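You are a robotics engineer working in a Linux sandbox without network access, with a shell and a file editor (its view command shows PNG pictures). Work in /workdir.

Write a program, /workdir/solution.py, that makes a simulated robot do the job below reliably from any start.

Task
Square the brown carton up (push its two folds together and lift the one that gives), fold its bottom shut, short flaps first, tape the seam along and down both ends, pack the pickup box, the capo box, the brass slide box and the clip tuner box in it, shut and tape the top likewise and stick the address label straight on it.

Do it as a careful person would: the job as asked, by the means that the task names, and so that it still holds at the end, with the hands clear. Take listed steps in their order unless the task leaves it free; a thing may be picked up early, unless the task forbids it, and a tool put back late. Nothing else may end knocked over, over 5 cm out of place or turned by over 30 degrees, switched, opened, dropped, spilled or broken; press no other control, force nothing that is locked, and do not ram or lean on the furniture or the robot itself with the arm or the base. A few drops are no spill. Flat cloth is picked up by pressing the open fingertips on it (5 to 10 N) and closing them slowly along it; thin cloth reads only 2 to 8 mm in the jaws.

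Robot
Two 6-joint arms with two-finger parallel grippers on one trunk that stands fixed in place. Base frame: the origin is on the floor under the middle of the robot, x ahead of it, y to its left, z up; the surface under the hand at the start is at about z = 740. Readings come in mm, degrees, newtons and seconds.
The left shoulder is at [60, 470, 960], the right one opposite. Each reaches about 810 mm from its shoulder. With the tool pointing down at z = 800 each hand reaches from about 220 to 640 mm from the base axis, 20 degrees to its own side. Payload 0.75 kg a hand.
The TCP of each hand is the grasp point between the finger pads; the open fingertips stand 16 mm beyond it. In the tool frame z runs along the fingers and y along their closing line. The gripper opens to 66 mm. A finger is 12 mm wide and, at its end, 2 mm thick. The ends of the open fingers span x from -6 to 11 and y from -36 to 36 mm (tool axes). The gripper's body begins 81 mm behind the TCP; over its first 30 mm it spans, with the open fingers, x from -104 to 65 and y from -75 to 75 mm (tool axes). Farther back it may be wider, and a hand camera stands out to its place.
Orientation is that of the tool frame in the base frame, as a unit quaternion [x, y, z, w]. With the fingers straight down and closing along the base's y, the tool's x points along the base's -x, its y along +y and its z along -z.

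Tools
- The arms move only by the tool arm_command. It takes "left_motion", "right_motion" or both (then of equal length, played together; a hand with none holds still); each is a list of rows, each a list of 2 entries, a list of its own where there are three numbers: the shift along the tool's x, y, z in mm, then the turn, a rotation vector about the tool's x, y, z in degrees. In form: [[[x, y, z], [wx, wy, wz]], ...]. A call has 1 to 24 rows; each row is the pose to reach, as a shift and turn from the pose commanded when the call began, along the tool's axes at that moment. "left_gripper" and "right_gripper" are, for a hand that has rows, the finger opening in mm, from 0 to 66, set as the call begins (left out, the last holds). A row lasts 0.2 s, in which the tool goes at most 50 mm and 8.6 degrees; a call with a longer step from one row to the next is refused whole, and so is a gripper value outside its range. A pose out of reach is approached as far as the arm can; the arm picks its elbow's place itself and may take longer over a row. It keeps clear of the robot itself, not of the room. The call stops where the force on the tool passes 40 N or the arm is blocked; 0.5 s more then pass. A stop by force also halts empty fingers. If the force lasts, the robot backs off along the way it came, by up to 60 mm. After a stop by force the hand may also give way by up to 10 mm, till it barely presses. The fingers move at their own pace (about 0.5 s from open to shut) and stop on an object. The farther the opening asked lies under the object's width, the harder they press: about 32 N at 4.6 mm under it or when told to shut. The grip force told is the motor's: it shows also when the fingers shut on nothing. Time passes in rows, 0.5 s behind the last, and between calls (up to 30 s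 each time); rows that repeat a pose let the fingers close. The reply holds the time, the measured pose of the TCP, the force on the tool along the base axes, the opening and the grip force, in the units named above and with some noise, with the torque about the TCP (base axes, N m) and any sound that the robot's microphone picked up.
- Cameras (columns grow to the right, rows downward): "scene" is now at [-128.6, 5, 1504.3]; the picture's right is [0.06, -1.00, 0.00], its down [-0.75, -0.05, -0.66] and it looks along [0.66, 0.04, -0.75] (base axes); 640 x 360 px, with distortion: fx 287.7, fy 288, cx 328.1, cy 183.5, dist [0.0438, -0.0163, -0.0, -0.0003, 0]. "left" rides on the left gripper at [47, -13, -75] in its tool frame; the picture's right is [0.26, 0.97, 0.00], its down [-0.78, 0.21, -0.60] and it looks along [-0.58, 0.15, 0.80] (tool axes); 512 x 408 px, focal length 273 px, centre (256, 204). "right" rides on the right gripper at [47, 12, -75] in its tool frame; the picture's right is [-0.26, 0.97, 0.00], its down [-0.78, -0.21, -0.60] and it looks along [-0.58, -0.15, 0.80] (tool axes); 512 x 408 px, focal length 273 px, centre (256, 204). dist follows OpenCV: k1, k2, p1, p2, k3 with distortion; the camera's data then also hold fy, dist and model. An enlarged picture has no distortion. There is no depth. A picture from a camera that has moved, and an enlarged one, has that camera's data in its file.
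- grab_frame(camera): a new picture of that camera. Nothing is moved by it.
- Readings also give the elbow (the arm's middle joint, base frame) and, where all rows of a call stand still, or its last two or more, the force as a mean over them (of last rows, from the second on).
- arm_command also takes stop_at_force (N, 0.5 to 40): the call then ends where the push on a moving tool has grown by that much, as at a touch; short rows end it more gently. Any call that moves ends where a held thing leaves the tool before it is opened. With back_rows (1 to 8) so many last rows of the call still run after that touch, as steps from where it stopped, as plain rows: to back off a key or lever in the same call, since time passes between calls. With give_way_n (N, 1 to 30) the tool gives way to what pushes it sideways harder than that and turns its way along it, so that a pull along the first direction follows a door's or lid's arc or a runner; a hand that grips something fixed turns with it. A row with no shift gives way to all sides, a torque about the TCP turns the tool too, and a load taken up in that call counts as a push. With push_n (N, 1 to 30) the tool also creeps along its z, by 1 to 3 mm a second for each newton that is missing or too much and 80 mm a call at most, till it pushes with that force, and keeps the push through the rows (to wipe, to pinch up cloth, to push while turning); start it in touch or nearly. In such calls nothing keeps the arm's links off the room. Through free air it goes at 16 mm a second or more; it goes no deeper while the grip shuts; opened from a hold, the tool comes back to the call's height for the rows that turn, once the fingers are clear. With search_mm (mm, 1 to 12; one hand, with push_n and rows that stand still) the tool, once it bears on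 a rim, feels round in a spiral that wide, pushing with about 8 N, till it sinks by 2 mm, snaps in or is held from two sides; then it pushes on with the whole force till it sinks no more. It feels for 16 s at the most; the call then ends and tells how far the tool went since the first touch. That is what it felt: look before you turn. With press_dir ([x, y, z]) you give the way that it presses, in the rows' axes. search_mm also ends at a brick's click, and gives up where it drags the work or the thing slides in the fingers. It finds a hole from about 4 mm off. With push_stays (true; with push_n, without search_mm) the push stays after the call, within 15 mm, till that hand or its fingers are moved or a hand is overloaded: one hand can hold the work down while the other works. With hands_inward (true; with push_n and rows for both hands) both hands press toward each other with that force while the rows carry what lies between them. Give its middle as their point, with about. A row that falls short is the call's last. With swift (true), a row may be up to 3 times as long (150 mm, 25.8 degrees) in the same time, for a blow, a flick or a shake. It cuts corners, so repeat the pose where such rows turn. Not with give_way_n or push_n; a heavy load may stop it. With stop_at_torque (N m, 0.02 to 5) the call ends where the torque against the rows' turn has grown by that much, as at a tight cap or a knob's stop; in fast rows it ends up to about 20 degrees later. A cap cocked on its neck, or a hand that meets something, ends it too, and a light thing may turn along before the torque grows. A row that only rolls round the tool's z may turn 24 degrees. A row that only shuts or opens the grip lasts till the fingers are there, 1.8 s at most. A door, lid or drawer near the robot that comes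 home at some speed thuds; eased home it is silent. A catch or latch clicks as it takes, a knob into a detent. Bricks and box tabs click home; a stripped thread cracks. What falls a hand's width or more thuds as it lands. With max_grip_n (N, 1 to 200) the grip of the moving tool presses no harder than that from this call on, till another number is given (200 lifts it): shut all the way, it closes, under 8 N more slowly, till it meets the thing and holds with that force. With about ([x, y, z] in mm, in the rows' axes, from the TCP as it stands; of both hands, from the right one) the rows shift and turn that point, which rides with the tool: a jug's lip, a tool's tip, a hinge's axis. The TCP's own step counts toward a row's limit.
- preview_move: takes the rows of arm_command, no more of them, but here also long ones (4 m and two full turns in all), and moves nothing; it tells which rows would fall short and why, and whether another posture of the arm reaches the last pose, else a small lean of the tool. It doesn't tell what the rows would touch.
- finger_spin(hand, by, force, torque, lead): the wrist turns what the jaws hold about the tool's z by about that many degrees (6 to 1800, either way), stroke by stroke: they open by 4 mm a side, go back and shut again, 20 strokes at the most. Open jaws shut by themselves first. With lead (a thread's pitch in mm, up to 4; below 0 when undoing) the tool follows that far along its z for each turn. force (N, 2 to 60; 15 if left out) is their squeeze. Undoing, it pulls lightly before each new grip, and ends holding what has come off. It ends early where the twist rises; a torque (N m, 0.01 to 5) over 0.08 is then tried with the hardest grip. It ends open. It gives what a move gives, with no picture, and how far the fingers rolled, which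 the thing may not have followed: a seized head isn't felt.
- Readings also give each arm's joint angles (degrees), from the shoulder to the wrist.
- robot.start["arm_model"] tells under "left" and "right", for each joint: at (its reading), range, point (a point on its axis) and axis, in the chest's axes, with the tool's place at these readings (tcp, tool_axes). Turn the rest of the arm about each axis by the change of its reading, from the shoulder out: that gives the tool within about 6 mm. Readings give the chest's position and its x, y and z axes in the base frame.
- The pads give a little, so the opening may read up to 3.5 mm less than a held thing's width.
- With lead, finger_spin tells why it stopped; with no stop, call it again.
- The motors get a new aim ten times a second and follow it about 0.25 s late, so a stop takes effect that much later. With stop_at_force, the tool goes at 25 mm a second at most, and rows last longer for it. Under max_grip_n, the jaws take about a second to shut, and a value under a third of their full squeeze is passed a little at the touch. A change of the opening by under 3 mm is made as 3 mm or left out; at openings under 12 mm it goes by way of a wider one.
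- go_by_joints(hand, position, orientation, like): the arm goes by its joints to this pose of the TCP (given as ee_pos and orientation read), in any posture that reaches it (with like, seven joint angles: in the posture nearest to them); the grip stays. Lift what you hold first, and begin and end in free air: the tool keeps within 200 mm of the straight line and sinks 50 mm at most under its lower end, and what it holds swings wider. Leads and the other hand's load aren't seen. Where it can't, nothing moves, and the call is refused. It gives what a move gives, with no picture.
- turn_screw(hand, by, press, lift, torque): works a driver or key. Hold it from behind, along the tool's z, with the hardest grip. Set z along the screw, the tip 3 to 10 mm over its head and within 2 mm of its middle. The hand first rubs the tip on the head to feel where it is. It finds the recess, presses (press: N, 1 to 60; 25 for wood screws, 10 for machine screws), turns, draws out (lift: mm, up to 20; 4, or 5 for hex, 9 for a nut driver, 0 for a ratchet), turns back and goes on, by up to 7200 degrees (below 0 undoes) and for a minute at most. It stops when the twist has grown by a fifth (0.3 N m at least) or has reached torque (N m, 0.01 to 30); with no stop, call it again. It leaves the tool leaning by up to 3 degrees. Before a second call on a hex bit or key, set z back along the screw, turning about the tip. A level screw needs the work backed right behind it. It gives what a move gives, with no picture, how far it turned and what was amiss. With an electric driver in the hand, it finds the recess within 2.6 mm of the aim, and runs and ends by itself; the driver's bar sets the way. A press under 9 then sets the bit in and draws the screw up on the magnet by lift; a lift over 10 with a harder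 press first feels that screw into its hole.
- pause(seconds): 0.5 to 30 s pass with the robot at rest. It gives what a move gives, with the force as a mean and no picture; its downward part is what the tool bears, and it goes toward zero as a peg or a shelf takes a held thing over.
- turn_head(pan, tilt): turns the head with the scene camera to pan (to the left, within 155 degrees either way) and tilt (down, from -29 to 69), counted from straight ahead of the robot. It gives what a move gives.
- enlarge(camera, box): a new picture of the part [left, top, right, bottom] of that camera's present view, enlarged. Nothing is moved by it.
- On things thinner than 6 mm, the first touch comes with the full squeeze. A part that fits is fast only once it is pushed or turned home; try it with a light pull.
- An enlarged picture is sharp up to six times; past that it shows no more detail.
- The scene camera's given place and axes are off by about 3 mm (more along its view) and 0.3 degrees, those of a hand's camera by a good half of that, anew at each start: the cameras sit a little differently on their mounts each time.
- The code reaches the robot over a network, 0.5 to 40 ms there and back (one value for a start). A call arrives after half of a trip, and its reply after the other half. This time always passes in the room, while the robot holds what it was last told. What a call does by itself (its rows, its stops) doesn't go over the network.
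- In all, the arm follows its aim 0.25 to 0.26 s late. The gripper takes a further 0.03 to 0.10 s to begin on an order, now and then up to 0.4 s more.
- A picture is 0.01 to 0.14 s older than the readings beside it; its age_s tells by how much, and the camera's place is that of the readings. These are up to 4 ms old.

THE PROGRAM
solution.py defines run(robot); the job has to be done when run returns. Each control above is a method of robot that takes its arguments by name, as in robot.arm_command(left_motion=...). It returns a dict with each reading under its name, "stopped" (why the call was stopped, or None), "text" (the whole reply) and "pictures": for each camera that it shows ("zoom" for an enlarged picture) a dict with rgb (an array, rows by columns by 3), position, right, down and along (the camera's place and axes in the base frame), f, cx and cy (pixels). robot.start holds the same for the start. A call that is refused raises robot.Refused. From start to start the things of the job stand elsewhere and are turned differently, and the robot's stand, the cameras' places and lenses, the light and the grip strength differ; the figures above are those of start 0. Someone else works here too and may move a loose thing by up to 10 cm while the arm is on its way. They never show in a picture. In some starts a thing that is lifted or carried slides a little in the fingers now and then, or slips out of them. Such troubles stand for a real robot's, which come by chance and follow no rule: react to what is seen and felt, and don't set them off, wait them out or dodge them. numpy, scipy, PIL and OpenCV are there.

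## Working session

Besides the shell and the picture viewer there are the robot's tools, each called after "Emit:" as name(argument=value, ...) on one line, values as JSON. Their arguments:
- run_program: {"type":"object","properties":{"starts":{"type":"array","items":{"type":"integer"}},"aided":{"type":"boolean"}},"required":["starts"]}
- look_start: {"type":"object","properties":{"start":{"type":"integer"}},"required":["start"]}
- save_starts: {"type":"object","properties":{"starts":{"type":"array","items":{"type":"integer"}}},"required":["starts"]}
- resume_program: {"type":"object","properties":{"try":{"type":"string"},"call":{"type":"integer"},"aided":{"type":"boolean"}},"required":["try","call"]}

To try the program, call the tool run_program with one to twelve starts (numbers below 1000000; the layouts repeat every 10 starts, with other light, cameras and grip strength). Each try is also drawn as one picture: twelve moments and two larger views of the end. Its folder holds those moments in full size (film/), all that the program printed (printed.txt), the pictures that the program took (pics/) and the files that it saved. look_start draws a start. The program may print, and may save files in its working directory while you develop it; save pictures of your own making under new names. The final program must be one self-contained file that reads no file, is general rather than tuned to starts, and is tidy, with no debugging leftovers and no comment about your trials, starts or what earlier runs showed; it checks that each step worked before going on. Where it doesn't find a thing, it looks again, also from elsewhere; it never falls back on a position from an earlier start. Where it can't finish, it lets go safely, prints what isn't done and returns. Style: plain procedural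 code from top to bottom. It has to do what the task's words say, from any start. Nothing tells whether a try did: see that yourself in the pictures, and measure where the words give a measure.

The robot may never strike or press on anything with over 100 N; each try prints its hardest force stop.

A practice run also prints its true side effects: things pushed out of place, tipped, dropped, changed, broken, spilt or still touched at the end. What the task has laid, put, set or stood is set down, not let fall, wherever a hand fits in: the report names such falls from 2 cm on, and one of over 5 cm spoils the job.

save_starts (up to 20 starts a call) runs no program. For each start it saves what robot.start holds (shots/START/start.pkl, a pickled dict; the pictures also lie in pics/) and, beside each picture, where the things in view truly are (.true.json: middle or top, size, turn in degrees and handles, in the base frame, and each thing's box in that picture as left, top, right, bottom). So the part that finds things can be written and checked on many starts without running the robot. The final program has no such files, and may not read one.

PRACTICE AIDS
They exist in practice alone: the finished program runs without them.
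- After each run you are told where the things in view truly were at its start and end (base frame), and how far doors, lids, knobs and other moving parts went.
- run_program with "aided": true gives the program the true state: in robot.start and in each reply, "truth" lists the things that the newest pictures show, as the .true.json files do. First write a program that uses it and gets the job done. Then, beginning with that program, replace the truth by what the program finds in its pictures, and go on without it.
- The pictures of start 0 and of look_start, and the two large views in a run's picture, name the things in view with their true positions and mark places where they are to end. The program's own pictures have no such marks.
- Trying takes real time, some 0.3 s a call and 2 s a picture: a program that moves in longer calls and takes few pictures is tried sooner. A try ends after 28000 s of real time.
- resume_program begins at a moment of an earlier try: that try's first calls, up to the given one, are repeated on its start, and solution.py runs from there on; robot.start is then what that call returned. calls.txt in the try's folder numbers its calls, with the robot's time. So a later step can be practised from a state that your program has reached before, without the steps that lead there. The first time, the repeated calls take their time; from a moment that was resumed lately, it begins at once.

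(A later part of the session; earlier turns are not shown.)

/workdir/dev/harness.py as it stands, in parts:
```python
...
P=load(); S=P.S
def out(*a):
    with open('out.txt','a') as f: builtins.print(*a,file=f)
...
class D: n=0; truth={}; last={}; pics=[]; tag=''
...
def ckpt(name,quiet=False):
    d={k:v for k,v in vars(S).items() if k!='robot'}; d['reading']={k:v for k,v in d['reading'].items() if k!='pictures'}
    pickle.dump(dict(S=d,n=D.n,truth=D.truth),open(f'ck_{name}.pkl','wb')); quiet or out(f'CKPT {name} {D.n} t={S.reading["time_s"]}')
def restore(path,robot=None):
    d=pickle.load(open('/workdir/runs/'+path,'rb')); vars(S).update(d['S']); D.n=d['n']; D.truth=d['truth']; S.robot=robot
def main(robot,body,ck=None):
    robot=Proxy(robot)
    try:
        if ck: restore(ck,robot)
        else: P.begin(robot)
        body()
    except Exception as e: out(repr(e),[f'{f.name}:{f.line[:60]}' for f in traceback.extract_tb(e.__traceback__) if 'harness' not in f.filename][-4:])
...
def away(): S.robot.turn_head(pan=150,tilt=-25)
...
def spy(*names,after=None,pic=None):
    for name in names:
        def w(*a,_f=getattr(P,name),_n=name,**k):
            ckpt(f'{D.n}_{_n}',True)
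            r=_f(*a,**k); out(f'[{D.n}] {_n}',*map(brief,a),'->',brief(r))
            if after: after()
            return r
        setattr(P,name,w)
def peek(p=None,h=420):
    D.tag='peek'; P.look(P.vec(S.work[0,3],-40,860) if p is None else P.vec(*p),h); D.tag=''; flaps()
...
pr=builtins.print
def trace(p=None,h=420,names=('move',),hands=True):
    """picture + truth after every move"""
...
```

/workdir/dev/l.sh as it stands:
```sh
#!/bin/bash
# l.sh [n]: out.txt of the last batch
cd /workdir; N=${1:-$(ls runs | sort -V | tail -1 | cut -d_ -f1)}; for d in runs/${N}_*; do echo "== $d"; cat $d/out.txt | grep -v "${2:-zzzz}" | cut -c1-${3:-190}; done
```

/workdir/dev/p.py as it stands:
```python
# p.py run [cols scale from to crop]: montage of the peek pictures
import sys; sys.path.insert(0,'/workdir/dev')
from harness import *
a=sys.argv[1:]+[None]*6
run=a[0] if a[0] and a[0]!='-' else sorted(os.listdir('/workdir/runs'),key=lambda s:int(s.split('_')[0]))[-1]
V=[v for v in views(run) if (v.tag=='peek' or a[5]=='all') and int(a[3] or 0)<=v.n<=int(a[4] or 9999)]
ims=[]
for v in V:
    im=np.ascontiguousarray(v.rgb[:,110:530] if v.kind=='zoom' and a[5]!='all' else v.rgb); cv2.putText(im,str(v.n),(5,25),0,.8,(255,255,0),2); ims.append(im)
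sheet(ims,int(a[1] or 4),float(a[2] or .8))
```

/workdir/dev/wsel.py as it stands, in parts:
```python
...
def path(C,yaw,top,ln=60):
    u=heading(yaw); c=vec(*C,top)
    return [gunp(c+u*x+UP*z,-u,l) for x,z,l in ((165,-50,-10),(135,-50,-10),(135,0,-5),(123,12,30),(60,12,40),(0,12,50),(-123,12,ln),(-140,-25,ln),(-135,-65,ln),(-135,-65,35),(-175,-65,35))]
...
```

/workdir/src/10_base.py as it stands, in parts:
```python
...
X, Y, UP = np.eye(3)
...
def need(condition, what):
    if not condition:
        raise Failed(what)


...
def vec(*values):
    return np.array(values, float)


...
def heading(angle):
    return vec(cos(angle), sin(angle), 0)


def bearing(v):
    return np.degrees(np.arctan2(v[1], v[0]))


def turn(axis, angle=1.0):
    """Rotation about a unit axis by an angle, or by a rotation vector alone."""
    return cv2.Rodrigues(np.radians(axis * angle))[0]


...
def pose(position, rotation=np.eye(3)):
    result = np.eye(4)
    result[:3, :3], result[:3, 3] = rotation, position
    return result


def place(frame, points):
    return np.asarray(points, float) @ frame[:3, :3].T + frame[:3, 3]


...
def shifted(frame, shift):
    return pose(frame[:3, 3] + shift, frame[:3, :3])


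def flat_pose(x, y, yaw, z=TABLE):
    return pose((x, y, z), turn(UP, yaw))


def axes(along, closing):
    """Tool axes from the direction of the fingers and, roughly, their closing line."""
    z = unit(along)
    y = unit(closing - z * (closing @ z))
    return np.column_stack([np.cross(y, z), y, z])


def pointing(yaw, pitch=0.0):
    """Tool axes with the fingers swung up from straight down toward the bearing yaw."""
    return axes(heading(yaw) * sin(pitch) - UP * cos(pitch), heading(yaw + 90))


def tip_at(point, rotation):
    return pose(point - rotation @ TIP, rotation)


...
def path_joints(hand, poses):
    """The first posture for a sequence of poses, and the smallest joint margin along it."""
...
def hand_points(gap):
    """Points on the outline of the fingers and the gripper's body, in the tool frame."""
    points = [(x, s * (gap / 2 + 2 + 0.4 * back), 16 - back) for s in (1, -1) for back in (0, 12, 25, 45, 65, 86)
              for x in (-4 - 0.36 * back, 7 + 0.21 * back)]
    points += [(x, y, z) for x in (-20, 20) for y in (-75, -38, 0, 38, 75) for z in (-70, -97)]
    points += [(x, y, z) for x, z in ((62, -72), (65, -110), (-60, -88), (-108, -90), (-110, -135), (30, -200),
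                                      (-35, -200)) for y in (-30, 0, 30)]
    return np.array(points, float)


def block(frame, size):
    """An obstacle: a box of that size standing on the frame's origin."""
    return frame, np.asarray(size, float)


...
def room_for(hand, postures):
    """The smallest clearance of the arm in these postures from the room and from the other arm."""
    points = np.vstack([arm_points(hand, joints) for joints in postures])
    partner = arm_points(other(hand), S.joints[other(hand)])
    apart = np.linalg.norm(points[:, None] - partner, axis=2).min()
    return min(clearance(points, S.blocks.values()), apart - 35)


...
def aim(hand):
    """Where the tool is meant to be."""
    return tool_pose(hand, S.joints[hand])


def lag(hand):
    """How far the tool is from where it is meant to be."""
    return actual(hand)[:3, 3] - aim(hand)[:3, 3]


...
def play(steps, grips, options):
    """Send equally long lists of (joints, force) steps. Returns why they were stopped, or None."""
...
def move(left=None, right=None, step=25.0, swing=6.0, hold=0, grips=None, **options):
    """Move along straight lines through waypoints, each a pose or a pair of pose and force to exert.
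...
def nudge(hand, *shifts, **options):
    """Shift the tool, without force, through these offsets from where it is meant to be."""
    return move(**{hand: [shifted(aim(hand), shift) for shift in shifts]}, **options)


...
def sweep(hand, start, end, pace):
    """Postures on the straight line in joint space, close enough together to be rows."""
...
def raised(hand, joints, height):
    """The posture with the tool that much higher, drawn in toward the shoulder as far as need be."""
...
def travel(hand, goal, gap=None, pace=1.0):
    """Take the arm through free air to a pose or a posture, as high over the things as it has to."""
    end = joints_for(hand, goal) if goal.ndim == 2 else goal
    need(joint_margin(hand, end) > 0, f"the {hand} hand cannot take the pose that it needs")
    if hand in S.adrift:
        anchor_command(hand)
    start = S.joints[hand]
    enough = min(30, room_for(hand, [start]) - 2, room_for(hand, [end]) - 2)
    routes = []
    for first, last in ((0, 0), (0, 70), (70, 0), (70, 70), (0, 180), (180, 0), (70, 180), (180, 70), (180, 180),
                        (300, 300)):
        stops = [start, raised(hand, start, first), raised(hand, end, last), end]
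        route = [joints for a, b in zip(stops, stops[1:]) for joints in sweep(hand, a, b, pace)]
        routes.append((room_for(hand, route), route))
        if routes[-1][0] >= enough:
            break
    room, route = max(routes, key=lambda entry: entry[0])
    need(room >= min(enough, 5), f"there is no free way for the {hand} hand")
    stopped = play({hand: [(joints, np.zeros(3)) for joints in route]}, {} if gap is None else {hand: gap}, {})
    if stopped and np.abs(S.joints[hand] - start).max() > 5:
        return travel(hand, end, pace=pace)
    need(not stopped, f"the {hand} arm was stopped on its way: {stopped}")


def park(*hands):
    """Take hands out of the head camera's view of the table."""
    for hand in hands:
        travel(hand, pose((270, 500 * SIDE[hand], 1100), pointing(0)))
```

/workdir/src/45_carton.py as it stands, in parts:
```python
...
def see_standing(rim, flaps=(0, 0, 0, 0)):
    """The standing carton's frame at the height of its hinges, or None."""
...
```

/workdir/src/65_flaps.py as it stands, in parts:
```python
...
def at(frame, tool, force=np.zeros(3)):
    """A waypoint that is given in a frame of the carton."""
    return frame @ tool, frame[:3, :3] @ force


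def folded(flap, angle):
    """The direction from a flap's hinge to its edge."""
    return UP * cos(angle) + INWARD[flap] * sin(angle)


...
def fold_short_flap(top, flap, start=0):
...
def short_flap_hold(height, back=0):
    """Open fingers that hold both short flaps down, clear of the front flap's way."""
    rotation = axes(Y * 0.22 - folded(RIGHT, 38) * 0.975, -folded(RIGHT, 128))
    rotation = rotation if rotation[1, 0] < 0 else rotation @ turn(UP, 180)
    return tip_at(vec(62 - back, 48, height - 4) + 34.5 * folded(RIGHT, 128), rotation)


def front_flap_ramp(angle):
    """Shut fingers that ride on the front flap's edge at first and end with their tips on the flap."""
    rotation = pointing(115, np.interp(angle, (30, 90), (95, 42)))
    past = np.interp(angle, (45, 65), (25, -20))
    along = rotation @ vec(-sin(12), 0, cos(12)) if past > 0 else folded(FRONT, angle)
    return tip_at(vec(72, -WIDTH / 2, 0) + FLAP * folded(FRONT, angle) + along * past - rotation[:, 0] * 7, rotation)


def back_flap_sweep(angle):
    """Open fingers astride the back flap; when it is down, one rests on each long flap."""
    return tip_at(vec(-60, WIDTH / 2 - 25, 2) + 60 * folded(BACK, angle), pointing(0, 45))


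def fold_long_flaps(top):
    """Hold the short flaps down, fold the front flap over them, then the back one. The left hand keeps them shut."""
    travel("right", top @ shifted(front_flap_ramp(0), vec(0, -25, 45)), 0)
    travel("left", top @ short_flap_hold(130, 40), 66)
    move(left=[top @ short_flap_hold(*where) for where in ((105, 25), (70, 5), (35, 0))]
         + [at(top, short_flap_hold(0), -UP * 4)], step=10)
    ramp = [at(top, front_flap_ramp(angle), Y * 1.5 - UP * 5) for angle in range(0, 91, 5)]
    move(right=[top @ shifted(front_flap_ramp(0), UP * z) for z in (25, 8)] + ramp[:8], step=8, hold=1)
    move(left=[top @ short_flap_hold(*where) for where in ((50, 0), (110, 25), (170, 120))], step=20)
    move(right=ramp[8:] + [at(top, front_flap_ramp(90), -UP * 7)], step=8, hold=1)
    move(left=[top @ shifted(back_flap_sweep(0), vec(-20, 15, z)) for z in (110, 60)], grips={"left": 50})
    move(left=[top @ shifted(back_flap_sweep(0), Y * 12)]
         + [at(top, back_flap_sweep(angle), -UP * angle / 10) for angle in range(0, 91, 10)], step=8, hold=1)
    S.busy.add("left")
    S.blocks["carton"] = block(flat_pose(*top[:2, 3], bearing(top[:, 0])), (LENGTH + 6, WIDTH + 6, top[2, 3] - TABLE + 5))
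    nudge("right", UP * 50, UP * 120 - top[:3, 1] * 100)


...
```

View /workdir/tmp/a.png

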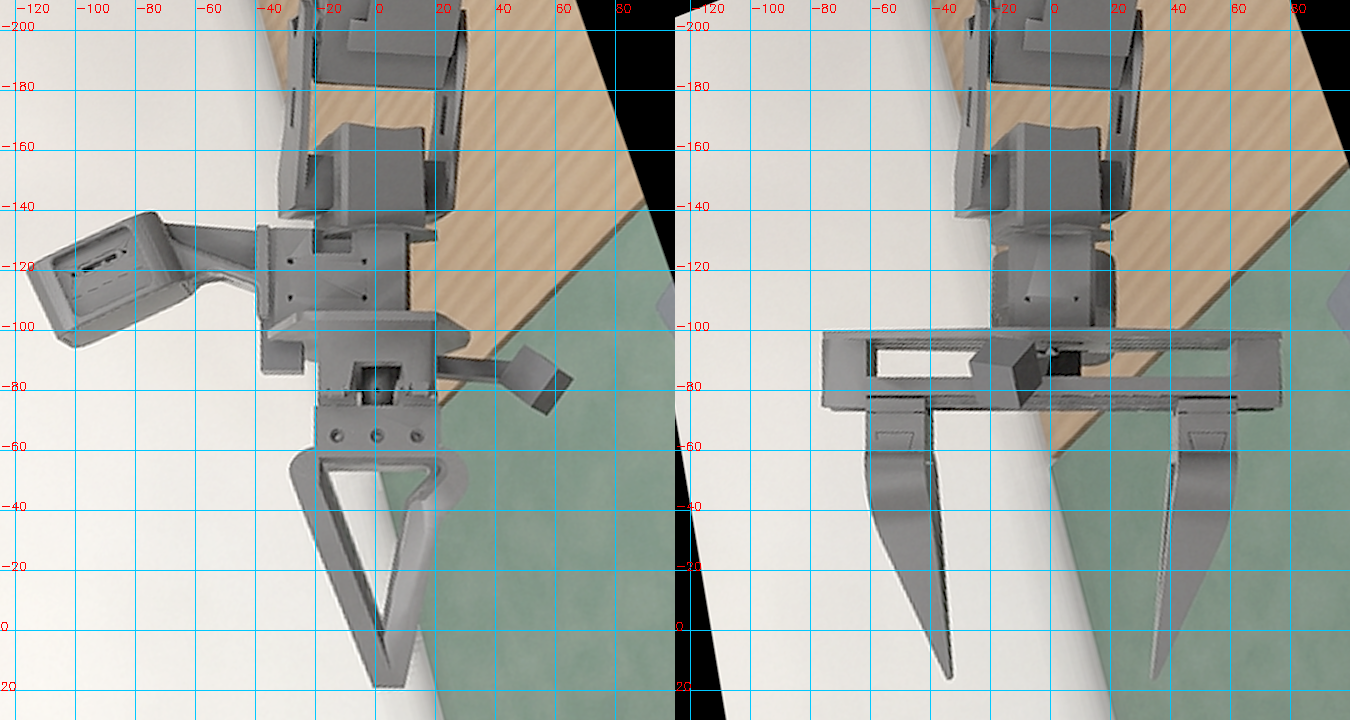

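```bash
cd /workdir; python3 dev/p.py 078_start100 2 1.2 0 999 all; tail -8 runs/078_start100/calls.txt
```

```text
164 351.3 s arm_command
165 351.4 s enlarge
166 356.9 s arm_command
167 357.8 s arm_command
168 360.5 s arm_command
169 360.5 s enlarge
170 362.5 s arm_command
171 365.2 s turn_head
```

View /workdir/tmp/a.png

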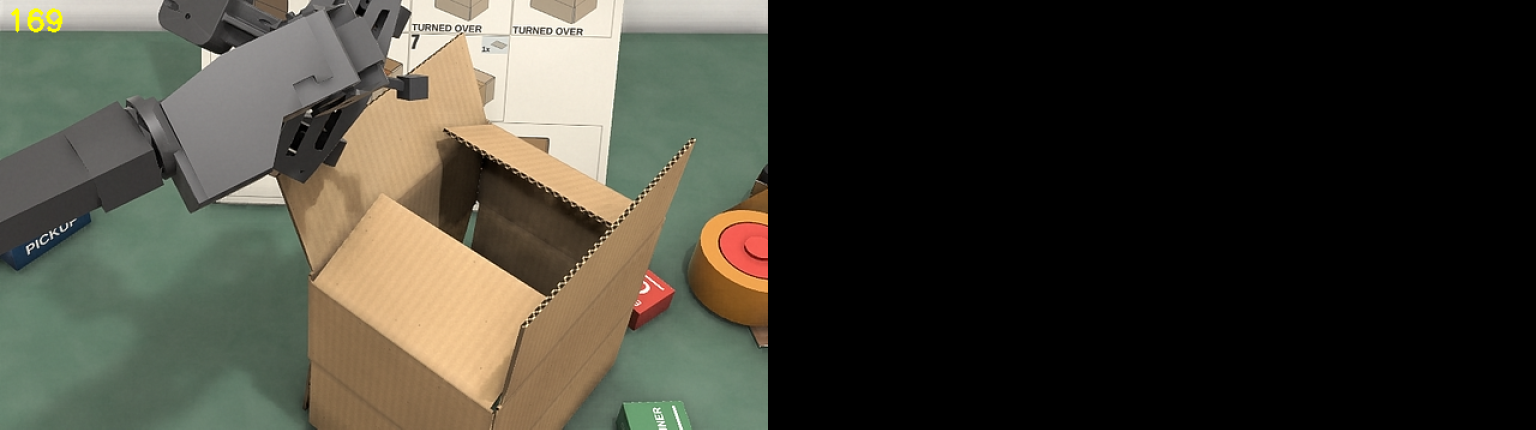

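```bash
cd /workdir; cat > tmp/t3.py <<'E'
import sys; sys.path.insert(0,'/workdir/dev')
from harness import *
from prog import *
def hold(height,back,t,sl,u,v):
    t+=height/10; R=axes(Y*sl-folded(RIGHT,t)*np.sqrt(1-sl*sl),-folded(RIGHT,90+t)); R=R if R[1,0]<0 else R@turn(UP,180)
    return tip_at(vec(u-back,v,height-4)+34.5*folded(RIGHT,90+t),R)
pts=vec((0,35,16),(0,-35,16),(-28,61,-54),(-28,-61,-54),(-20,76,-74),(-20,-76,-74),(-36,76,-100),(-36,-76,-100),(-102,21,-94),(-102,-21,-94),(-62,21,-113),(-62,-21,-113),(-38,0,-86))
for w in ((105,25),(70,5),(35,0),(0,0)):
    pr(w,[tuple(p) for p in place(hold(*w,34,.38,62,64),pts).round().astype(int).tolist()])
E
python3 tmp/t3.py
```

```text
(105, 25) [(-13, 64, 52), (37, 64, 101), (-84, 63, 88), (3, 63, 173), (-105, 48, 88), (3, 48, 195), (-127, 53, 110), (-18, 53, 216), (-101, 117, 162), (-71, 117, 192), (-103, 72, 164), (-73, 72, 193), (-64, 60, 154)]
(70, 5) [(5, 64, 20), (57, 64, 66), (-65, 63, 60), (28, 63, 140), (-86, 48, 62), (29, 48, 162), (-106, 53, 85), (9, 53, 185), (-77, 117, 136), (-45, 117, 163), (-79, 72, 137), (-47, 72, 165), (-40, 60, 125)]
(35, 0) [(7, 64, -11), (62, 64, 31), (-60, 63, 33), (37, 63, 107), (-81, 48, 36), (40, 48, 128), (-99, 53, 60), (21, 53, 152), (-68, 117, 109), (-34, 117, 134), (-69, 72, 111), (-36, 72, 136), (-32, 60, 96)]
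(0, 0) [(4, 64, -43), (62, 64, -4), (-59, 63, 5), (42, 63, 73), (-80, 48, 10), (46, 48, 95), (-97, 53, 35), (29, 53, 120), (-63, 117, 81), (-28, 117, 105), (-64, 72, 83), (-29, 72, 107), (-27, 60, 67)]
```

```bash
cd /workdir; python3 - <<'E'
p='src/10_base.py'; s=open(p).read()
a=s.index('    points = [(x, s * (gap'); b=s.index('    return np.array(points, float)')
s=s[:a]+'''    points = [(x, s * (gap / 2 + 2 + 0.4 * back), 16 - back) for s in (1, -1) for back in (0, 12, 25, 45, 66)
              for x in (-2 - 0.38 * back, 9 + 0.3 * back)]
    points += [(x, y, z) for y in (-76, -38, 0, 38, 76) for x, z in ((-20, -74), (20, -74), (-36, -100), (30, -100))]
    points += [(x, y, z) for x, z in ((58, -72), (66, -84), (-62, -113), (-102, -94), (-116, -120), (-75, -140),
                                      (30, -200), (-35, -200)) for y in (-25, 0, 25)]
'''+s[b:]
a=s.index('    routes = []\n'); b=s.index('    stopped = play({hand: [(joints')
s=s[:a]+'''    routes = []
    for first, last in ((0, 0), (0, 70), (70, 0), (70, 70), (0, 180), (180, 0), (70, 180), (180, 70), (180, 180),
                        (300, 300)):
        stops = [start, raised(hand, start, first), raised(hand, end, last), end]
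        legs = [sweep(hand, a, b, pace) for a, b in zip(stops, stops[1:])]
        room = room_for(hand, sum(legs, []))
        routes.append((max(enough - room, 0) + max(22 - room_for(hand, legs[1]), 0) / 4, room, sum(legs, [])))
        if routes[-1][0] == 0:
            break
    _, room, route = min(routes, key=lambda entry: entry[0])
    need(room >= min(enough, 5), f"there is no free way for the {hand} hand")
'''+s[b:]
open(p,'w').write(s)
E
cat > solution.py <<'E'
import sys; sys.path.insert(0,'/workdir/dev')
from harness import *
from prog import *
def hold(height,back,t,sl,u,v):
    t+=height/12; R=axes(Y*sl-folded(RIGHT,t)*np.sqrt(1-sl*sl),-folded(RIGHT,90+t)); R=R if R[1,0]<0 else R@turn(UP,180)
    return tip_at(vec(u-back,v,height-4)+34.5*folded(RIGHT,90+t),R)
def body():
    top=flat_pose(432,-64,-38.9,927)
    try:
        travel('left',top@hold(160,60,38,.22,62,48),66)
        for a in ((34,.38,62,64),(34,.38,54,64),(34,.3,56,52),(38,.38,56,60),(31,.35,50,58),(30,.22,52,44)):
            move(left=[top@hold(*w,*a) for w in ((105,25),(70,5),(35,0))]+[at(top,hold(0,0,*a),-UP*6)],step=10,hold=1)
            out(a,lag('left')@top[:3,:3],path_joints('left',[aim('left')])[1]); peek((430,-60,950),330)
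            move(left=[top@hold(*w,*a) for w in ((50,0),(105,25))],step=20)
            t=D.last['brown carton']; top=flat_pose(*(np.array(t['centre'][:2])+heading(t['yaw']+90)[:2]*85.5+(5,-1)),t['yaw'],927)
    finally: away()
def run(robot): main(robot,body,'075_start100/ck_165_fold_long_flaps.pkl')
E
```

```text
(no output)
```

Emit:
resume_program(try="075_start100", call=165, aided=true)

```text
start 100: the program ran to its end; ended at 393 s after 21 calls; force stops 0; side effects: none; picture: runs/080_start100/film.png
truly, at the start (base frame, mm): brown carton middle [452.0, 88.0, 742.0], turned -81.0 degrees; pickup box middle [623.0, 274.0, 758.0], turned -42.0 degrees; brown carton inside top [408.0, 81.0, 828.0], turned -81.0 degrees; capo box middle [549.0, -303.0, 753.0], turned 36.0 degrees; brass slide box middle [365.0, 306.0, 757.0], turned -17.0 degrees; clip tuner box middle [388.0, -270.0, 755.0], turned 7.0 degrees; address label middle [459.0, 448.0, 815.0], turned -105.0 degrees; brown carton back bottom flap middle [385.0, -94.0, 752.0], turned to 0.0 degrees (shut 90.0, open 0.0); label feeder middle [484.0, 441.0, 777.0], turned -105.0 degrees; brown carton back wall middle [477.0, -80.0, 752.0], turned to 178.0 degrees (shut 90.0, open 0.0); brown carton front bottom flap middle [359.0, 74.0, 742.0], turned to 0.0 degrees (shut 90.0, open 0.0); brown carton left bottom flap middle [358.0, 109.0, 749.0], turned to 0.0 degrees (shut 90.0, open 0.0); brown carton left wall middle [447.0, 123.0, 749.0], turned to 2.0 degrees (shut 90.0, open 0.0); brown carton back top flap middle [570.0, -66.0, 752.0], turned to 0.0 degrees (shut 90.0, open 0.0); brown carton left top flap middle [536.0, 136.0, 749.0], turned to 0.0 degrees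 (shut 90.0, open 0.0); brown carton front top flap middle [545.0, 102.0, 742.0], turned to 0.0 degrees (shut 90.0, open 0.0)
truly, at the end (base frame, mm): brown carton middle [348.0, -94.0, 876.0], turned -37.0 degrees; pickup box middle [623.0, 274.0, 758.0], turned -42.0 degrees; brown carton inside top [400.0, -25.0, 921.0], turned -37.0 degrees; capo box middle [549.0, -303.0, 753.0], turned 36.0 degrees; brass slide box middle [355.0, 382.0, 757.0], turned -180.0 degrees; clip tuner box middle [388.0, -270.0, 755.0], turned 7.0 degrees; address label middle [459.0, 448.0, 815.0], turned -105.0 degrees; brown carton back bottom flap middle [458.0, 41.0, 970.0], turned to -0.5 degrees (shut 90.0, open 0.0); brown carton right bottom flap middle [470.0, -76.0, 943.0], turned to 62.0 degrees (shut 90.0, open 0.0); brown carton left bottom flap middle [335.0, 23.0, 944.0], turned to 61.4 degrees (shut 90.0, open 0.0); brown carton front bottom flap middle [348.0, -93.0, 970.0], turned to 0.7 degrees (shut 90.0, open 0.0); brown carton back wall middle [458.0, 41.0, 876.0], turned to 92.2 degrees (shut 90.0, open 0.0); brown carton right wall middle [500.0, -100.0, 876.0], turned to 87.8 degrees (shut 90.0, open 0.0); brown carton left wall middle [306.0, 47.0, 876.0], turned to 87.8 degrees (shut 90.0, open 0.0); brown carton back top flap middle [457.0, 40.0, 783.0], turned to 1.4 degrees (shut 90.0, open 0.0); brown carton right top flap middle [500.0, -100.0, 787.0], turned to 0.0 degrees (shut 90.0, open 0.0)
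truly, parts that move: brown carton back bottom flap turns from 90 (shut) to 0 (open) degrees: 0 at the start, -1.4 to 0 on the way, -0.5 at the end; brown carton back wall turns from 90 (shut) to 0 (open) degrees: 178 at the start, 92.1 to 178 on the way, 92.2 at the end; brown carton front bottom flap turns from 90 (shut) to 0 (open) degrees: 0 at the start, 0 to 1 on the way, 0.7 at the end; brown carton left bottom flap turns from 90 (shut) to 0 (open) degrees: 0 at the start, 0 to 103.8 on the way, 61.4 at the end; brown carton left wall turns from 90 (shut) to 0 (open) degrees: 2 at the start, 2 to 87.9 on the way, 87.8 at the end; brown carton back top flap turns from 90 (shut) to 0 (open) degrees: 0 at the start, 0 to 1.4 on the way, 1.4 at the end; brown carton left top flap turns from 90 (shut) to 0 (open) degrees: 0 at the start, 0 to 0 on the way, -0 at the end; brown carton front top flap turns from 90 (shut) to 0 (open) degrees: 0 at the start, 0 to 0 on the way, 0 at the end
```

```bash
cd /workdir; dev/l.sh
```

```text
== runs/080_start100
(34, 0.38, 62, 64) [ 0.5 -0.6  3.4] 13.318688395902633
   T rbf=93 rw=88 lbf=97 lw=88 | [369.0, -124.0, 876.0] -39.0 90
(34, 0.38, 54, 64) [-0.4 -0.2  3.1] 18.903002735773804
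   T rbf=93 lbf=102 rw=88 lw=88 | [366.0, -119.0, 876.0] -39.0 90
(34, 0.3, 56, 52) [-0.7 -0.4  5.5] 21.926848326906743
   T rbf=90 lbf=98 rw=88 lw=88 | [361.0, -113.0, 876.0] -39.0 90
(38, 0.38, 56, 60) [-0.4  0.4 12.5] 23.9961050866077
   T rbf=83 lbf=100 rw=88 lw=88 | [360.0, -108.0, 876.0] -38.0 90
(31, 0.35, 50, 58) [-0.2 -0.4 -3.6] 24.28627981666343
   T rbf=98 lbf=104 rw=88 lw=88 | [355.0, -103.0, 876.0] -38.0 90
(30, 0.22, 52, 44) [-1.1  0.4 -1.7] 27.68994509852626
   T rbf=96 lbf=99 rw=88 lw=88 | [349.0, -95.0, 876.0] -37.0 90
```

```bash
cd /workdir; python3 - <<'E'
p='src/65_flaps.py'; s=open(p).read()
a=s.index('    rotation = axes(Y * 0.22'); b=s.index('def front_flap_ramp')
s=s[:a]+'''    tilt = 32 + height / 12
    rotation = axes(Y * 0.3 - folded(RIGHT, tilt) * 0.954, -folded(RIGHT, tilt + 90))
    rotation = rotation if rotation[1, 0] < 0 else rotation @ turn(UP, 180)
    return tip_at(vec(58 - back, 54, height - 4) + 34.5 * folded(RIGHT, tilt + 90), rotation)


'''+s[b:]
s=s.replace("short_flap_hold(130, 40), 66)","short_flap_hold(160, 60), 66)").replace("[at(top, short_flap_hold(0), -UP * 4)], step=10)","[at(top, short_flap_hold(0), -UP * 6)], step=10)")
s=s.replace('''    move(left=[top @ shifted(back_flap_sweep(0), vec(-20''','''    top = see_standing(top[2, 3] - TABLE, (90, 0, 90, 90))
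    move(left=[top @ shifted(back_flap_sweep(0), vec(-20''')
open(p,'w').write(s)
E
cat > solution.py <<'E'
import sys; sys.path.insert(0,'/workdir/dev')
from harness import *
from prog import *
def body():
    trace((430,-60,950),330); spy('see_standing')
    try: fold_long_flaps(flat_pose(432,-64,-38.9,927)); P.see_standing(187,(90,)*4); ckpt('shut')
    finally: away()
def run(robot): main(robot,body,'075_start100/ck_165_fold_long_flaps.pkl')
E
```

```text
(no output)
```

Emit:
resume_program(try="075_start100", call=165, aided=true)

```text
start 100: the program ran to its end; ended at 399 s after 22 calls; force stops 0; side effects: parcel back bottom is still touched; picture: runs/081_start100/film.png
truly, at the start (base frame, mm): brown carton middle [452.0, 88.0, 742.0], turned -81.0 degrees; pickup box middle [623.0, 274.0, 758.0], turned -42.0 degrees; brown carton inside top [408.0, 81.0, 828.0], turned -81.0 degrees; capo box middle [549.0, -303.0, 753.0], turned 36.0 degrees; brass slide box middle [365.0, 306.0, 757.0], turned -17.0 degrees; clip tuner box middle [388.0, -270.0, 755.0], turned 7.0 degrees; address label middle [459.0, 448.0, 815.0], turned -105.0 degrees; brown carton back bottom flap middle [385.0, -94.0, 752.0], turned to 0.0 degrees (shut 90.0, open 0.0); label feeder middle [484.0, 441.0, 777.0], turned -105.0 degrees; brown carton back wall middle [477.0, -80.0, 752.0], turned to 178.0 degrees (shut 90.0, open 0.0); brown carton front bottom flap middle [359.0, 74.0, 742.0], turned to 0.0 degrees (shut 90.0, open 0.0); brown carton left bottom flap middle [358.0, 109.0, 749.0], turned to 0.0 degrees (shut 90.0, open 0.0); brown carton left wall middle [447.0, 123.0, 749.0], turned to 2.0 degrees (shut 90.0, open 0.0); brown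 carton back top flap middle [570.0, -66.0, 752.0], turned to 0.0 degrees (shut 90.0, open 0.0); brown carton left top flap middle [536.0, 136.0, 749.0], turned to 0.0 degrees (shut 90.0, open 0.0); brown carton front top flap middle [545.0, 102.0, 742.0], turned to 0.0 degrees (shut 90.0, open 0.0)
truly, at the end (base frame, mm): brown carton middle [361.0, -226.0, 876.0], turned -17.0 degrees; brown carton inside top [386.0, -143.0, 921.0], turned -17.0 degrees; capo box middle [549.0, -303.0, 753.0], turned 36.0 degrees; brass slide box middle [355.0, 382.0, 757.0], turned -180.0 degrees; clip tuner box middle [388.0, -270.0, 755.0], turned 7.0 degrees; address label middle [459.0, 448.0, 815.0], turned -105.0 degrees; brown carton back bottom flap middle [415.0, -66.0, 970.0], turned to 6.4 degrees (shut 90.0, open 0.0); brown carton back wall middle [417.0, -61.0, 876.0], turned to 91.9 degrees (shut 90.0, open 0.0); brown carton front bottom flap middle [370.0, -195.0, 955.0], turned to 47.9 degrees (shut 90.0, open 0.0); brown carton left bottom flap middle [313.0, -122.0, 924.0], turned to 88.7 degrees (shut 90.0, open 0.0); brown carton right bottom flap middle [464.0, -165.0, 926.0], turned to 85.5 degrees (shut 90.0, open 0.0); brown carton left wall middle [272.0, -108.0, 876.0], turned to 88.1 degrees (shut 90.0, open 0.0); brown carton back top flap middle [418.0, -57.0, 783.0], turned to -6.3 degrees (shut 90.0, open 0.0); brown carton right wall middle [505.0, -179.0, 876.0], turned to 88.1 degrees (shut 90.0, open 0.0); brown carton left top flap middle [272.0, -108.0, 786.0], turned to -0.0 degrees (shut 90.0, open 0.0); brown carton right top flap middle [505.0, -179.0, 786.0], turned to 0.4 degrees (shut 90.0, open 0.0)
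truly, parts that move: brown carton back bottom flap turns from 90 (shut) to 0 (open) degrees: 0 at the start, -1.4 to 6.4 on the way, 6.4 at the end; brown carton back wall turns from 90 (shut) to 0 (open) degrees: 178 at the start, 91.9 to 178 on the way, 91.9 at the end; brown carton front bottom flap turns from 90 (shut) to 0 (open) degrees: 0 at the start, 0 to 87.3 on the way, 47.9 at the end; brown carton left bottom flap turns from 90 (shut) to 0 (open) degrees: 0 at the start, 0 to 98.7 on the way, 88.7 at the end; brown carton left wall turns from 90 (shut) to 0 (open) degrees: 2 at the start, 2 to 88.1 on the way, 88.1 at the end; brown carton back top flap turns from 90 (shut) to 0 (open) degrees: 0 at the start, -6.3 to 3.2 on the way, -6.3 at the end; brown carton left top flap turns from 90 (shut) to 0 (open) degrees: 0 at the start, 0 to 0 on the way, -0 at the end; brown carton front top flap turns from 90 (shut) to 0 (open) degrees: 0 at the start, -1.4 to 14 on the way, 13.8 at the end
```

```bash
cd /workdir; dev/l.sh; python3 dev/p.py - 4 .8
```

```text
== runs/081_start100
[170] fold_long_flaps l[478.9 -38.6 918.3] lag[-0.   0.1  0.7] r[ 0.  0. -0.]
   T rbf=95 rw=88 lbf=99 lw=88 | [369.0, -125.0, 876.0] -39.0 90
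[172] fold_long_flaps r[ 467.3 -129.2 1014.7] lag[0.  0.1 5.8] r[ 0. -1. -0.]
   T rbf=95 fbf=32 rw=88 lbf=98 btf=3 lw=88 | [371.0, -122.0, 876.0] -39.0 90
[174] fold_long_flaps l[ 388.8   33.8 1078.2] lag[ 1.4 -1.4 -0.4] r[-0. -0.  0.]
   T rbf=82 fbf=32 rw=88 lbf=90 lw=88 | [371.0, -122.0, 876.0] -39.0 90
[176] fold_long_flaps r[ 470.2 -126.2  942.3] lag[-4.   3.9 -1.3] r[-0.  0.  0.]
   T rbf=98 rw=88 fbf=87 lbf=90 ftf=14 | [350.0, -147.0, 871.0] -42.0 83
[178] see_standing 187.00 [90 0 90 90] -> (430,-78,927|-48.7)
[179] fold_long_flaps l[ 425.7   40.1 1059.8] lag[-0.4 -0.2 -0.5] r[0. 0. 0.]
   T rbf=99 rw=88 fbf=87 lbf=90 ftf=14 | [350.0, -147.0, 871.0] -42.0 83
[182] fold_long_flaps l[390.  -22.  951.4] lag[ 7.2  2.2 11.1] r[-2.  1.  2.]
   T rbf=95 bbf=6 rw=88 fbf=74 lbf=89 lw=88 btf=-6 | [361.0, -224.0, 876.0] -16.0 90
[184] nudge r[ 398.5 -196.1 1063.6] lag[-0.5  0.1 -0. ] r[-0. -0. -0.]
   T bbf=6 fbf=48 lbf=89 rbf=86 lw=88 btf=-6 rw=88 | [361.0, -226.0, 876.0] -17.0 90
[186] see_standing 187 [90 90 90 90] -> (389,-144,927|-16.2)
CKPT shut 186 t=395.4
```

View /workdir/tmp/a.png

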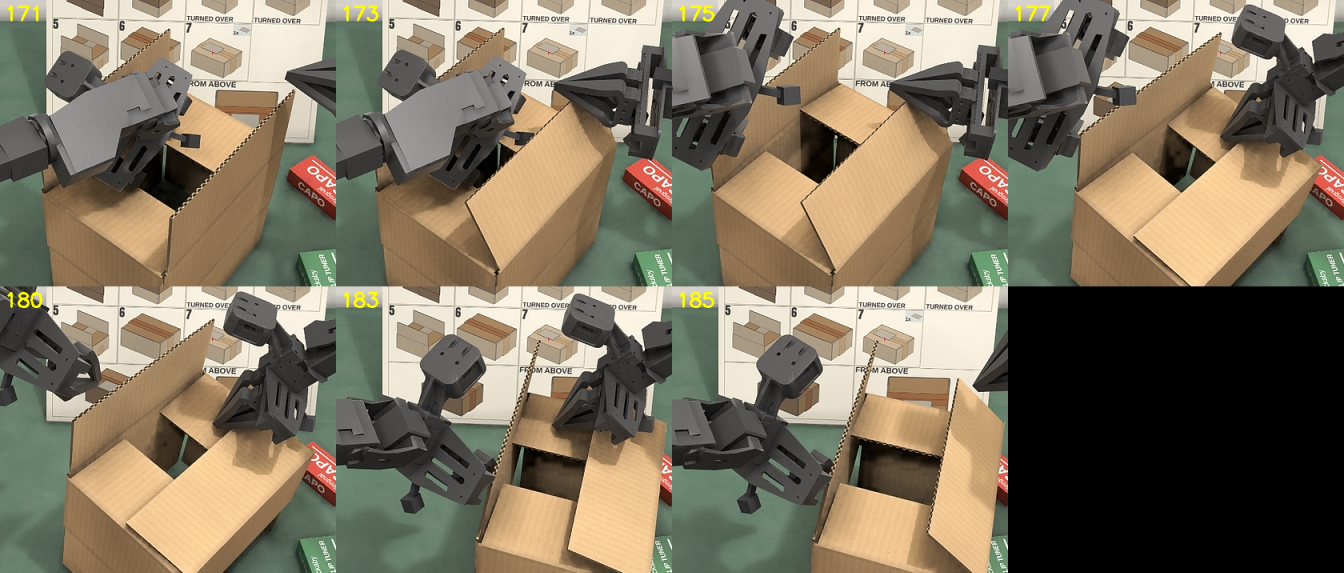

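```bash
cd /workdir; python3 - <<'E'
p='src/65_flaps.py'; s=open(p).read()
a=s.index('def front_flap_ramp')
s=s[:a]+'''def long_flap_ramp(flap, angle, height=0.0):
    """Shut fingers that lie across a long flap's edge, always with the same spot, so that they do not drag it."""
    rotation = pointing(115, np.interp(angle, (30, 90), (95, 58)))
    edge = vec(72, -WIDTH / 2, height) + FLAP * folded(FRONT, angle)
    return pose(0, turn(UP, 180 * (flap == BACK))) @ pose(edge - rotation @ vec(14, 0, -5), rotation)


def fold_long_flap(top, flap, start, hold_short):
    """Fold a long flap right down and let it come back; for the first part, hold the short flaps under it."""
    hand = "right" if flap == FRONT else "left"
    travel(hand, top @ long_flap_ramp(flap, start, 45), 0)
    if hold_short:
        travel("left", top @ short_flap_hold(160, 60), 66)
        move(left=[top @ short_flap_hold(*where) for where in ((105, 25), (70, 5), (35, 0))]
             + [at(top, short_flap_hold(0), -UP * 6)], step=10)
    down = [at(top, long_flap_ramp(flap, angle), -UP * 5) for angle in range(start, 91, 5)]
    first = max(1, (45 - start) // 5)
    stopped = move(**{hand: [top @ long_flap_ramp(flap, start, 8)] + down[:first]}, step=8, hold=1)
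    if hold_short:
        move(left=[top @ short_flap_hold(*where) for where in ((50, 0), (110, 25), (170, 120))], step=20)
    if not stopped and lag(hand)[2] < 14:
        back = [at(top, long_flap_ramp(flap, angle), UP * (40 - angle) / 12) for angle in range(85, 39, -5)]
        move(**{hand: down[first:] + down[-1:] + back}, step=8)
    nudge(hand, UP * 60, UP * 70 - top[:3, :3] @ INWARD[flap] * 70)


def seam_hold(height):
    """Open fingers with one tip on each long flap."""
    return tip_at(vec(-60, 0, height + 2), pointing(0, 45))


def hold_shut(top):
    travel("left", top @ seam_hold(110), 56)
    move(left=[top @ seam_hold(60), at(top, seam_hold(0), -UP * 10)], step=8, hold=1)
    S.busy.add("left")
    S.blocks["carton"] = block(flat_pose(*top[:2, 3], bearing(top[:, 0])), (LENGTH + 6, WIDTH + 6, top[2, 3] - TABLE + 5))


def shut_flaps(rim):
    top = see_standing(rim)
    fold_short_flap(top, RIGHT)
    park("right")
    top = see_standing(rim, (60, 0, 0, 0))
    fold_short_flap(top, LEFT)
    park("right")
    top = see_standing(rim, (60, 0, 60, 0))
    fold_long_flaps(top)
'''
open(p,'w').write(s)
E
cat > solution.py <<'E'
import sys; sys.path.insert(0,'/workdir/dev')
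from harness import *
from prog import *
def body():
    trace((430,-60,950),330); spy('see_standing')
    try:
        fold_long_flap(flat_pose(432,-64,-38.9,927),FRONT,0,True); park(*HANDS)
        top=P.see_standing(187,(87,0,87,48)); fold_long_flap(top,BACK,0,False); park(*HANDS)
        top=P.see_standing(187,(87,48,87,48)); hold_shut(top); P.see_standing(187,(90,)*4); ckpt('shut')
    finally: away()
def run(robot): main(robot,body,'075_start100/ck_165_fold_long_flaps.pkl')
E
cat > tmp/t3.py <<'E'
exec(open('/workdir/solution.py').read())
restore('075_start100/ck_165_fold_long_flaps.pkl')
for top in (flat_pose(432,-64,-38.9,927),flat_pose(410,-70,-38,840),flat_pose(445,-80,-38,927)):
  for h,f in (('right',FRONT),('left',BACK)):
    q,m=path_joints(h,[top@long_flap_ramp(f,0,45)]+[top@long_flap_ramp(f,a) for a in range(0,91,10)]); pr(h,q,m)
E
python3 tmp/t3.py
```

```text
right [  17.5   10.2  118.7  115.    69.6 -134.9] 34.11724347834135
left [  29.4   31.4   84.1  101.2   78.3 -117.5] 33.800784847463866
right [  17.3   20.7  125.9  118.6   78.3 -151. ] 19.10016223487395
left [  31.5   37.3   93.1  105.8   79.3 -132.8] 25.50566848589463
right [  14.1   12.1  115.8  111.5   72.3 -132.6] 36.559311994038524
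left [  30.4   34.1   79.4  101.6   76.1 -115.8] 31.1545797216651
```

Emit:
resume_program(try="075_start100", call=165, aided=true)

```text
start 100: the program ran to its end; ended at 446 s after 38 calls; force stops 1, the hardest at 40 N; side effects: parcel back bottom is still touched; picture: runs/082_start100/film.png
truly, at the start (base frame, mm): brown carton middle [452.0, 88.0, 742.0], turned -81.0 degrees; pickup box middle [623.0, 274.0, 758.0], turned -42.0 degrees; brown carton inside top [408.0, 81.0, 828.0], turned -81.0 degrees; capo box middle [549.0, -303.0, 753.0], turned 36.0 degrees; brass slide box middle [365.0, 306.0, 757.0], turned -17.0 degrees; clip tuner box middle [388.0, -270.0, 755.0], turned 7.0 degrees; address label middle [459.0, 448.0, 815.0], turned -105.0 degrees; brown carton back bottom flap middle [385.0, -94.0, 752.0], turned to 0.0 degrees (shut 90.0, open 0.0); label feeder middle [484.0, 441.0, 777.0], turned -105.0 degrees; brown carton back wall middle [477.0, -80.0, 752.0], turned to 178.0 degrees (shut 90.0, open 0.0); brown carton front bottom flap middle [359.0, 74.0, 742.0], turned to 0.0 degrees (shut 90.0, open 0.0); brown carton left bottom flap middle [358.0, 109.0, 749.0], turned to 0.0 degrees (shut 90.0, open 0.0); brown carton left wall middle [447.0, 123.0, 749.0], turned to 2.0 degrees (shut 90.0, open 0.0); brown carton back top flap middle [570.0, -66.0, 752.0], turned to 0.0 degrees (shut 90.0, open 0.0); brown carton left top flap middle [536.0, 136.0, 749.0], turned to 0.0 degrees (shut 90.0, open 0.0); brown carton front top flap middle [545.0, 102.0, 742.0], turned to 0.0 degrees (shut 90.0, open 0.0)
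truly, at the end (base frame, mm): brown carton middle [366.0, -146.0, 876.0], turned -40.0 degrees; pickup box middle [623.0, 274.0, 758.0], turned -42.0 degrees; capo box middle [549.0, -303.0, 753.0], turned 36.0 degrees; brass slide box middle [355.0, 382.0, 757.0], turned -180.0 degrees; clip tuner box middle [388.0, -270.0, 755.0], turned 7.0 degrees; address label middle [459.0, 448.0, 815.0], turned -105.0 degrees; brown carton left bottom flap middle [361.0, -29.0, 926.0], turned to 86.6 degrees (shut 90.0, open 0.0); brown carton back bottom flap middle [458.0, -36.0, 958.0], turned to 45.0 degrees (shut 90.0, open 0.0); brown carton front bottom flap middle [383.0, -125.0, 961.0], turned to 37.8 degrees (shut 90.0, open 0.0); brown carton left wall middle [328.0, -1.0, 876.0], turned to 89.6 degrees (shut 90.0, open 0.0); brown carton back wall middle [478.0, -13.0, 876.0], turned to 90.4 degrees (shut 90.0, open 0.0); brown carton right bottom flap middle [482.0, -130.0, 925.0], turned to 87.2 degrees (shut 90.0, open 0.0); brown carton left top flap middle [328.0, -1.0, 787.0], turned to -0.0 degrees (shut 90.0, open 0.0); brown carton right wall middle [515.0, -157.0, 876.0], turned to 89.6 degrees (shut 90.0, open 0.0); brown carton front top flap middle [366.0, -145.0, 783.0], turned to 1.3 degrees (shut 90.0, open 0.0); brown carton back top flap middle [478.0, -12.0, 783.0], turned to -1.4 degrees (shut 90.0, open 0.0)
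truly, parts that move: brown carton back bottom flap turns from 90 (shut) to 0 (open) degrees: 0 at the start, -1.4 to 84.3 on the way, 45 at the end; brown carton back wall turns from 90 (shut) to 0 (open) degrees: 178 at the start, 90.2 to 178 on the way, 90.4 at the end; brown carton front bottom flap turns from 90 (shut) to 0 (open) degrees: 0 at the start, 0 to 83.9 on the way, 37.8 at the end; brown carton left bottom flap turns from 90 (shut) to 0 (open) degrees: 0 at the start, 0 to 98.6 on the way, 86.6 at the end; brown carton left wall turns from 90 (shut) to 0 (open) degrees: 2 at the start, 2 to 89.8 on the way, 89.6 at the end; brown carton back top flap turns from 90 (shut) to 0 (open) degrees: 0 at the start, -4.5 to 3.8 on the way, -1.4 at the end; brown carton left top flap turns from 90 (shut) to 0 (open) degrees: 0 at the start, 0 to 0 on the way, -0 at the end; brown carton front top flap turns from 90 (shut) to 0 (open) degrees: 0 at the start, -1.9 to 4.3 on the way, 1.3 at the end
```

```bash
cd /workdir; dev/l.sh; python3 dev/p.py - 4 .8
```

```text
== runs/082_start100
[170] fold_long_flap l[479.1 -39.  918.5] lag[ 0.2 -0.4  0.9] r[0. 0. 0.]
   T rbf=94 rw=88 lbf=99 lw=88 | [369.0, -125.0, 876.0] -39.0 90
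[172] fold_long_flap r[ 468.9 -126.5 1009.1] lag[-1.3  1.2  3.1] r[ 0. -0. -0.]
   T rbf=94 fbf=37 rw=88 lbf=98 btf=4 lw=88 | [372.0, -121.0, 876.0] -39.0 90
[174] fold_long_flap l[ 389.3   34.3 1079. ] lag[ 1.8 -0.9  0.3] r[ 0. -0. -0.]
   T rbf=83 fbf=36 rw=88 lbf=89 lw=88 ftf=-2 | [372.0, -122.0, 876.0] -37.0 90
[177] fold_long_flap r[ 470.5 -128.1 1006.8] lag[ 0.2 -0.4  0.8] r[ 0. -0.  0.]
   T rbf=84 fbf=43 rw=88 lbf=89 lw=88 ftf=2 | [368.0, -128.0, 876.0] -37.0 90
[179] nudge r[ 426.8 -180.5 1075.5] lag[ 0.5  1.7 -0.5] r[-0. -1.  0.]
   T fbf=43 lbf=89 rbf=84 lw=88 rw=88 ftf=2 | [368.0, -128.0, 876.0] -37.0 90
[184] see_standing 187 [87 0 87 48] -> (424,-61,927|-37.2)
[187] fold_long_flap l[ 387.     2.5 1017.8] lag[ 2.9  1.1 11.8] r[-1. -0.  0.]
   T bbf=29 lbf=87 fbf=38 lw=90 rbf=86 rw=90 btf=-4 | [367.0, -139.0, 876.0] -38.0 90
[190] fold_long_flap l[ 384.5    0.1 1005.8] lag[ 0.4 -1.3 -0.2] r[0. 0. 0.]
   T lbf=86 bbf=43 fbf=38 lw=90 rbf=87 rw=90 btf=2 | [370.0, -130.0, 876.0] -39.0 90
[192] nudge l[ 427.5   58.4 1074.8] lag[ 1.1  1.2 -1.2] r[0. 0. 0.]
   T bbf=43 lbf=86 fbf=38 lw=90 rbf=87 rw=90 btf=2 | [370.0, -130.0, 876.0] -39.0 90
[197] see_standing 187 [87 48 87 48] -> (425,-64,927|-39.0)
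  [200] STOP stopped in row 16 (left hand): the force on the tool passed its limit at 40 N (the readings are from after the stop); the commanded pose is now the measured one
[200] hold_shut l[ 366.6  -33.1 1005.9] lag[0.5 0.  0.4] r[-0. -0.  0.]
   T lbf=86 bbf=45 fbf=38 lw=90 rbf=87 rw=90 ftf=2 | [367.0, -146.0, 876.0] -39.0 90
[202] see_standing 187 [90 90 90 90] -> (424,-80,927|-39.7)
CKPT shut 202 t=443.0
```

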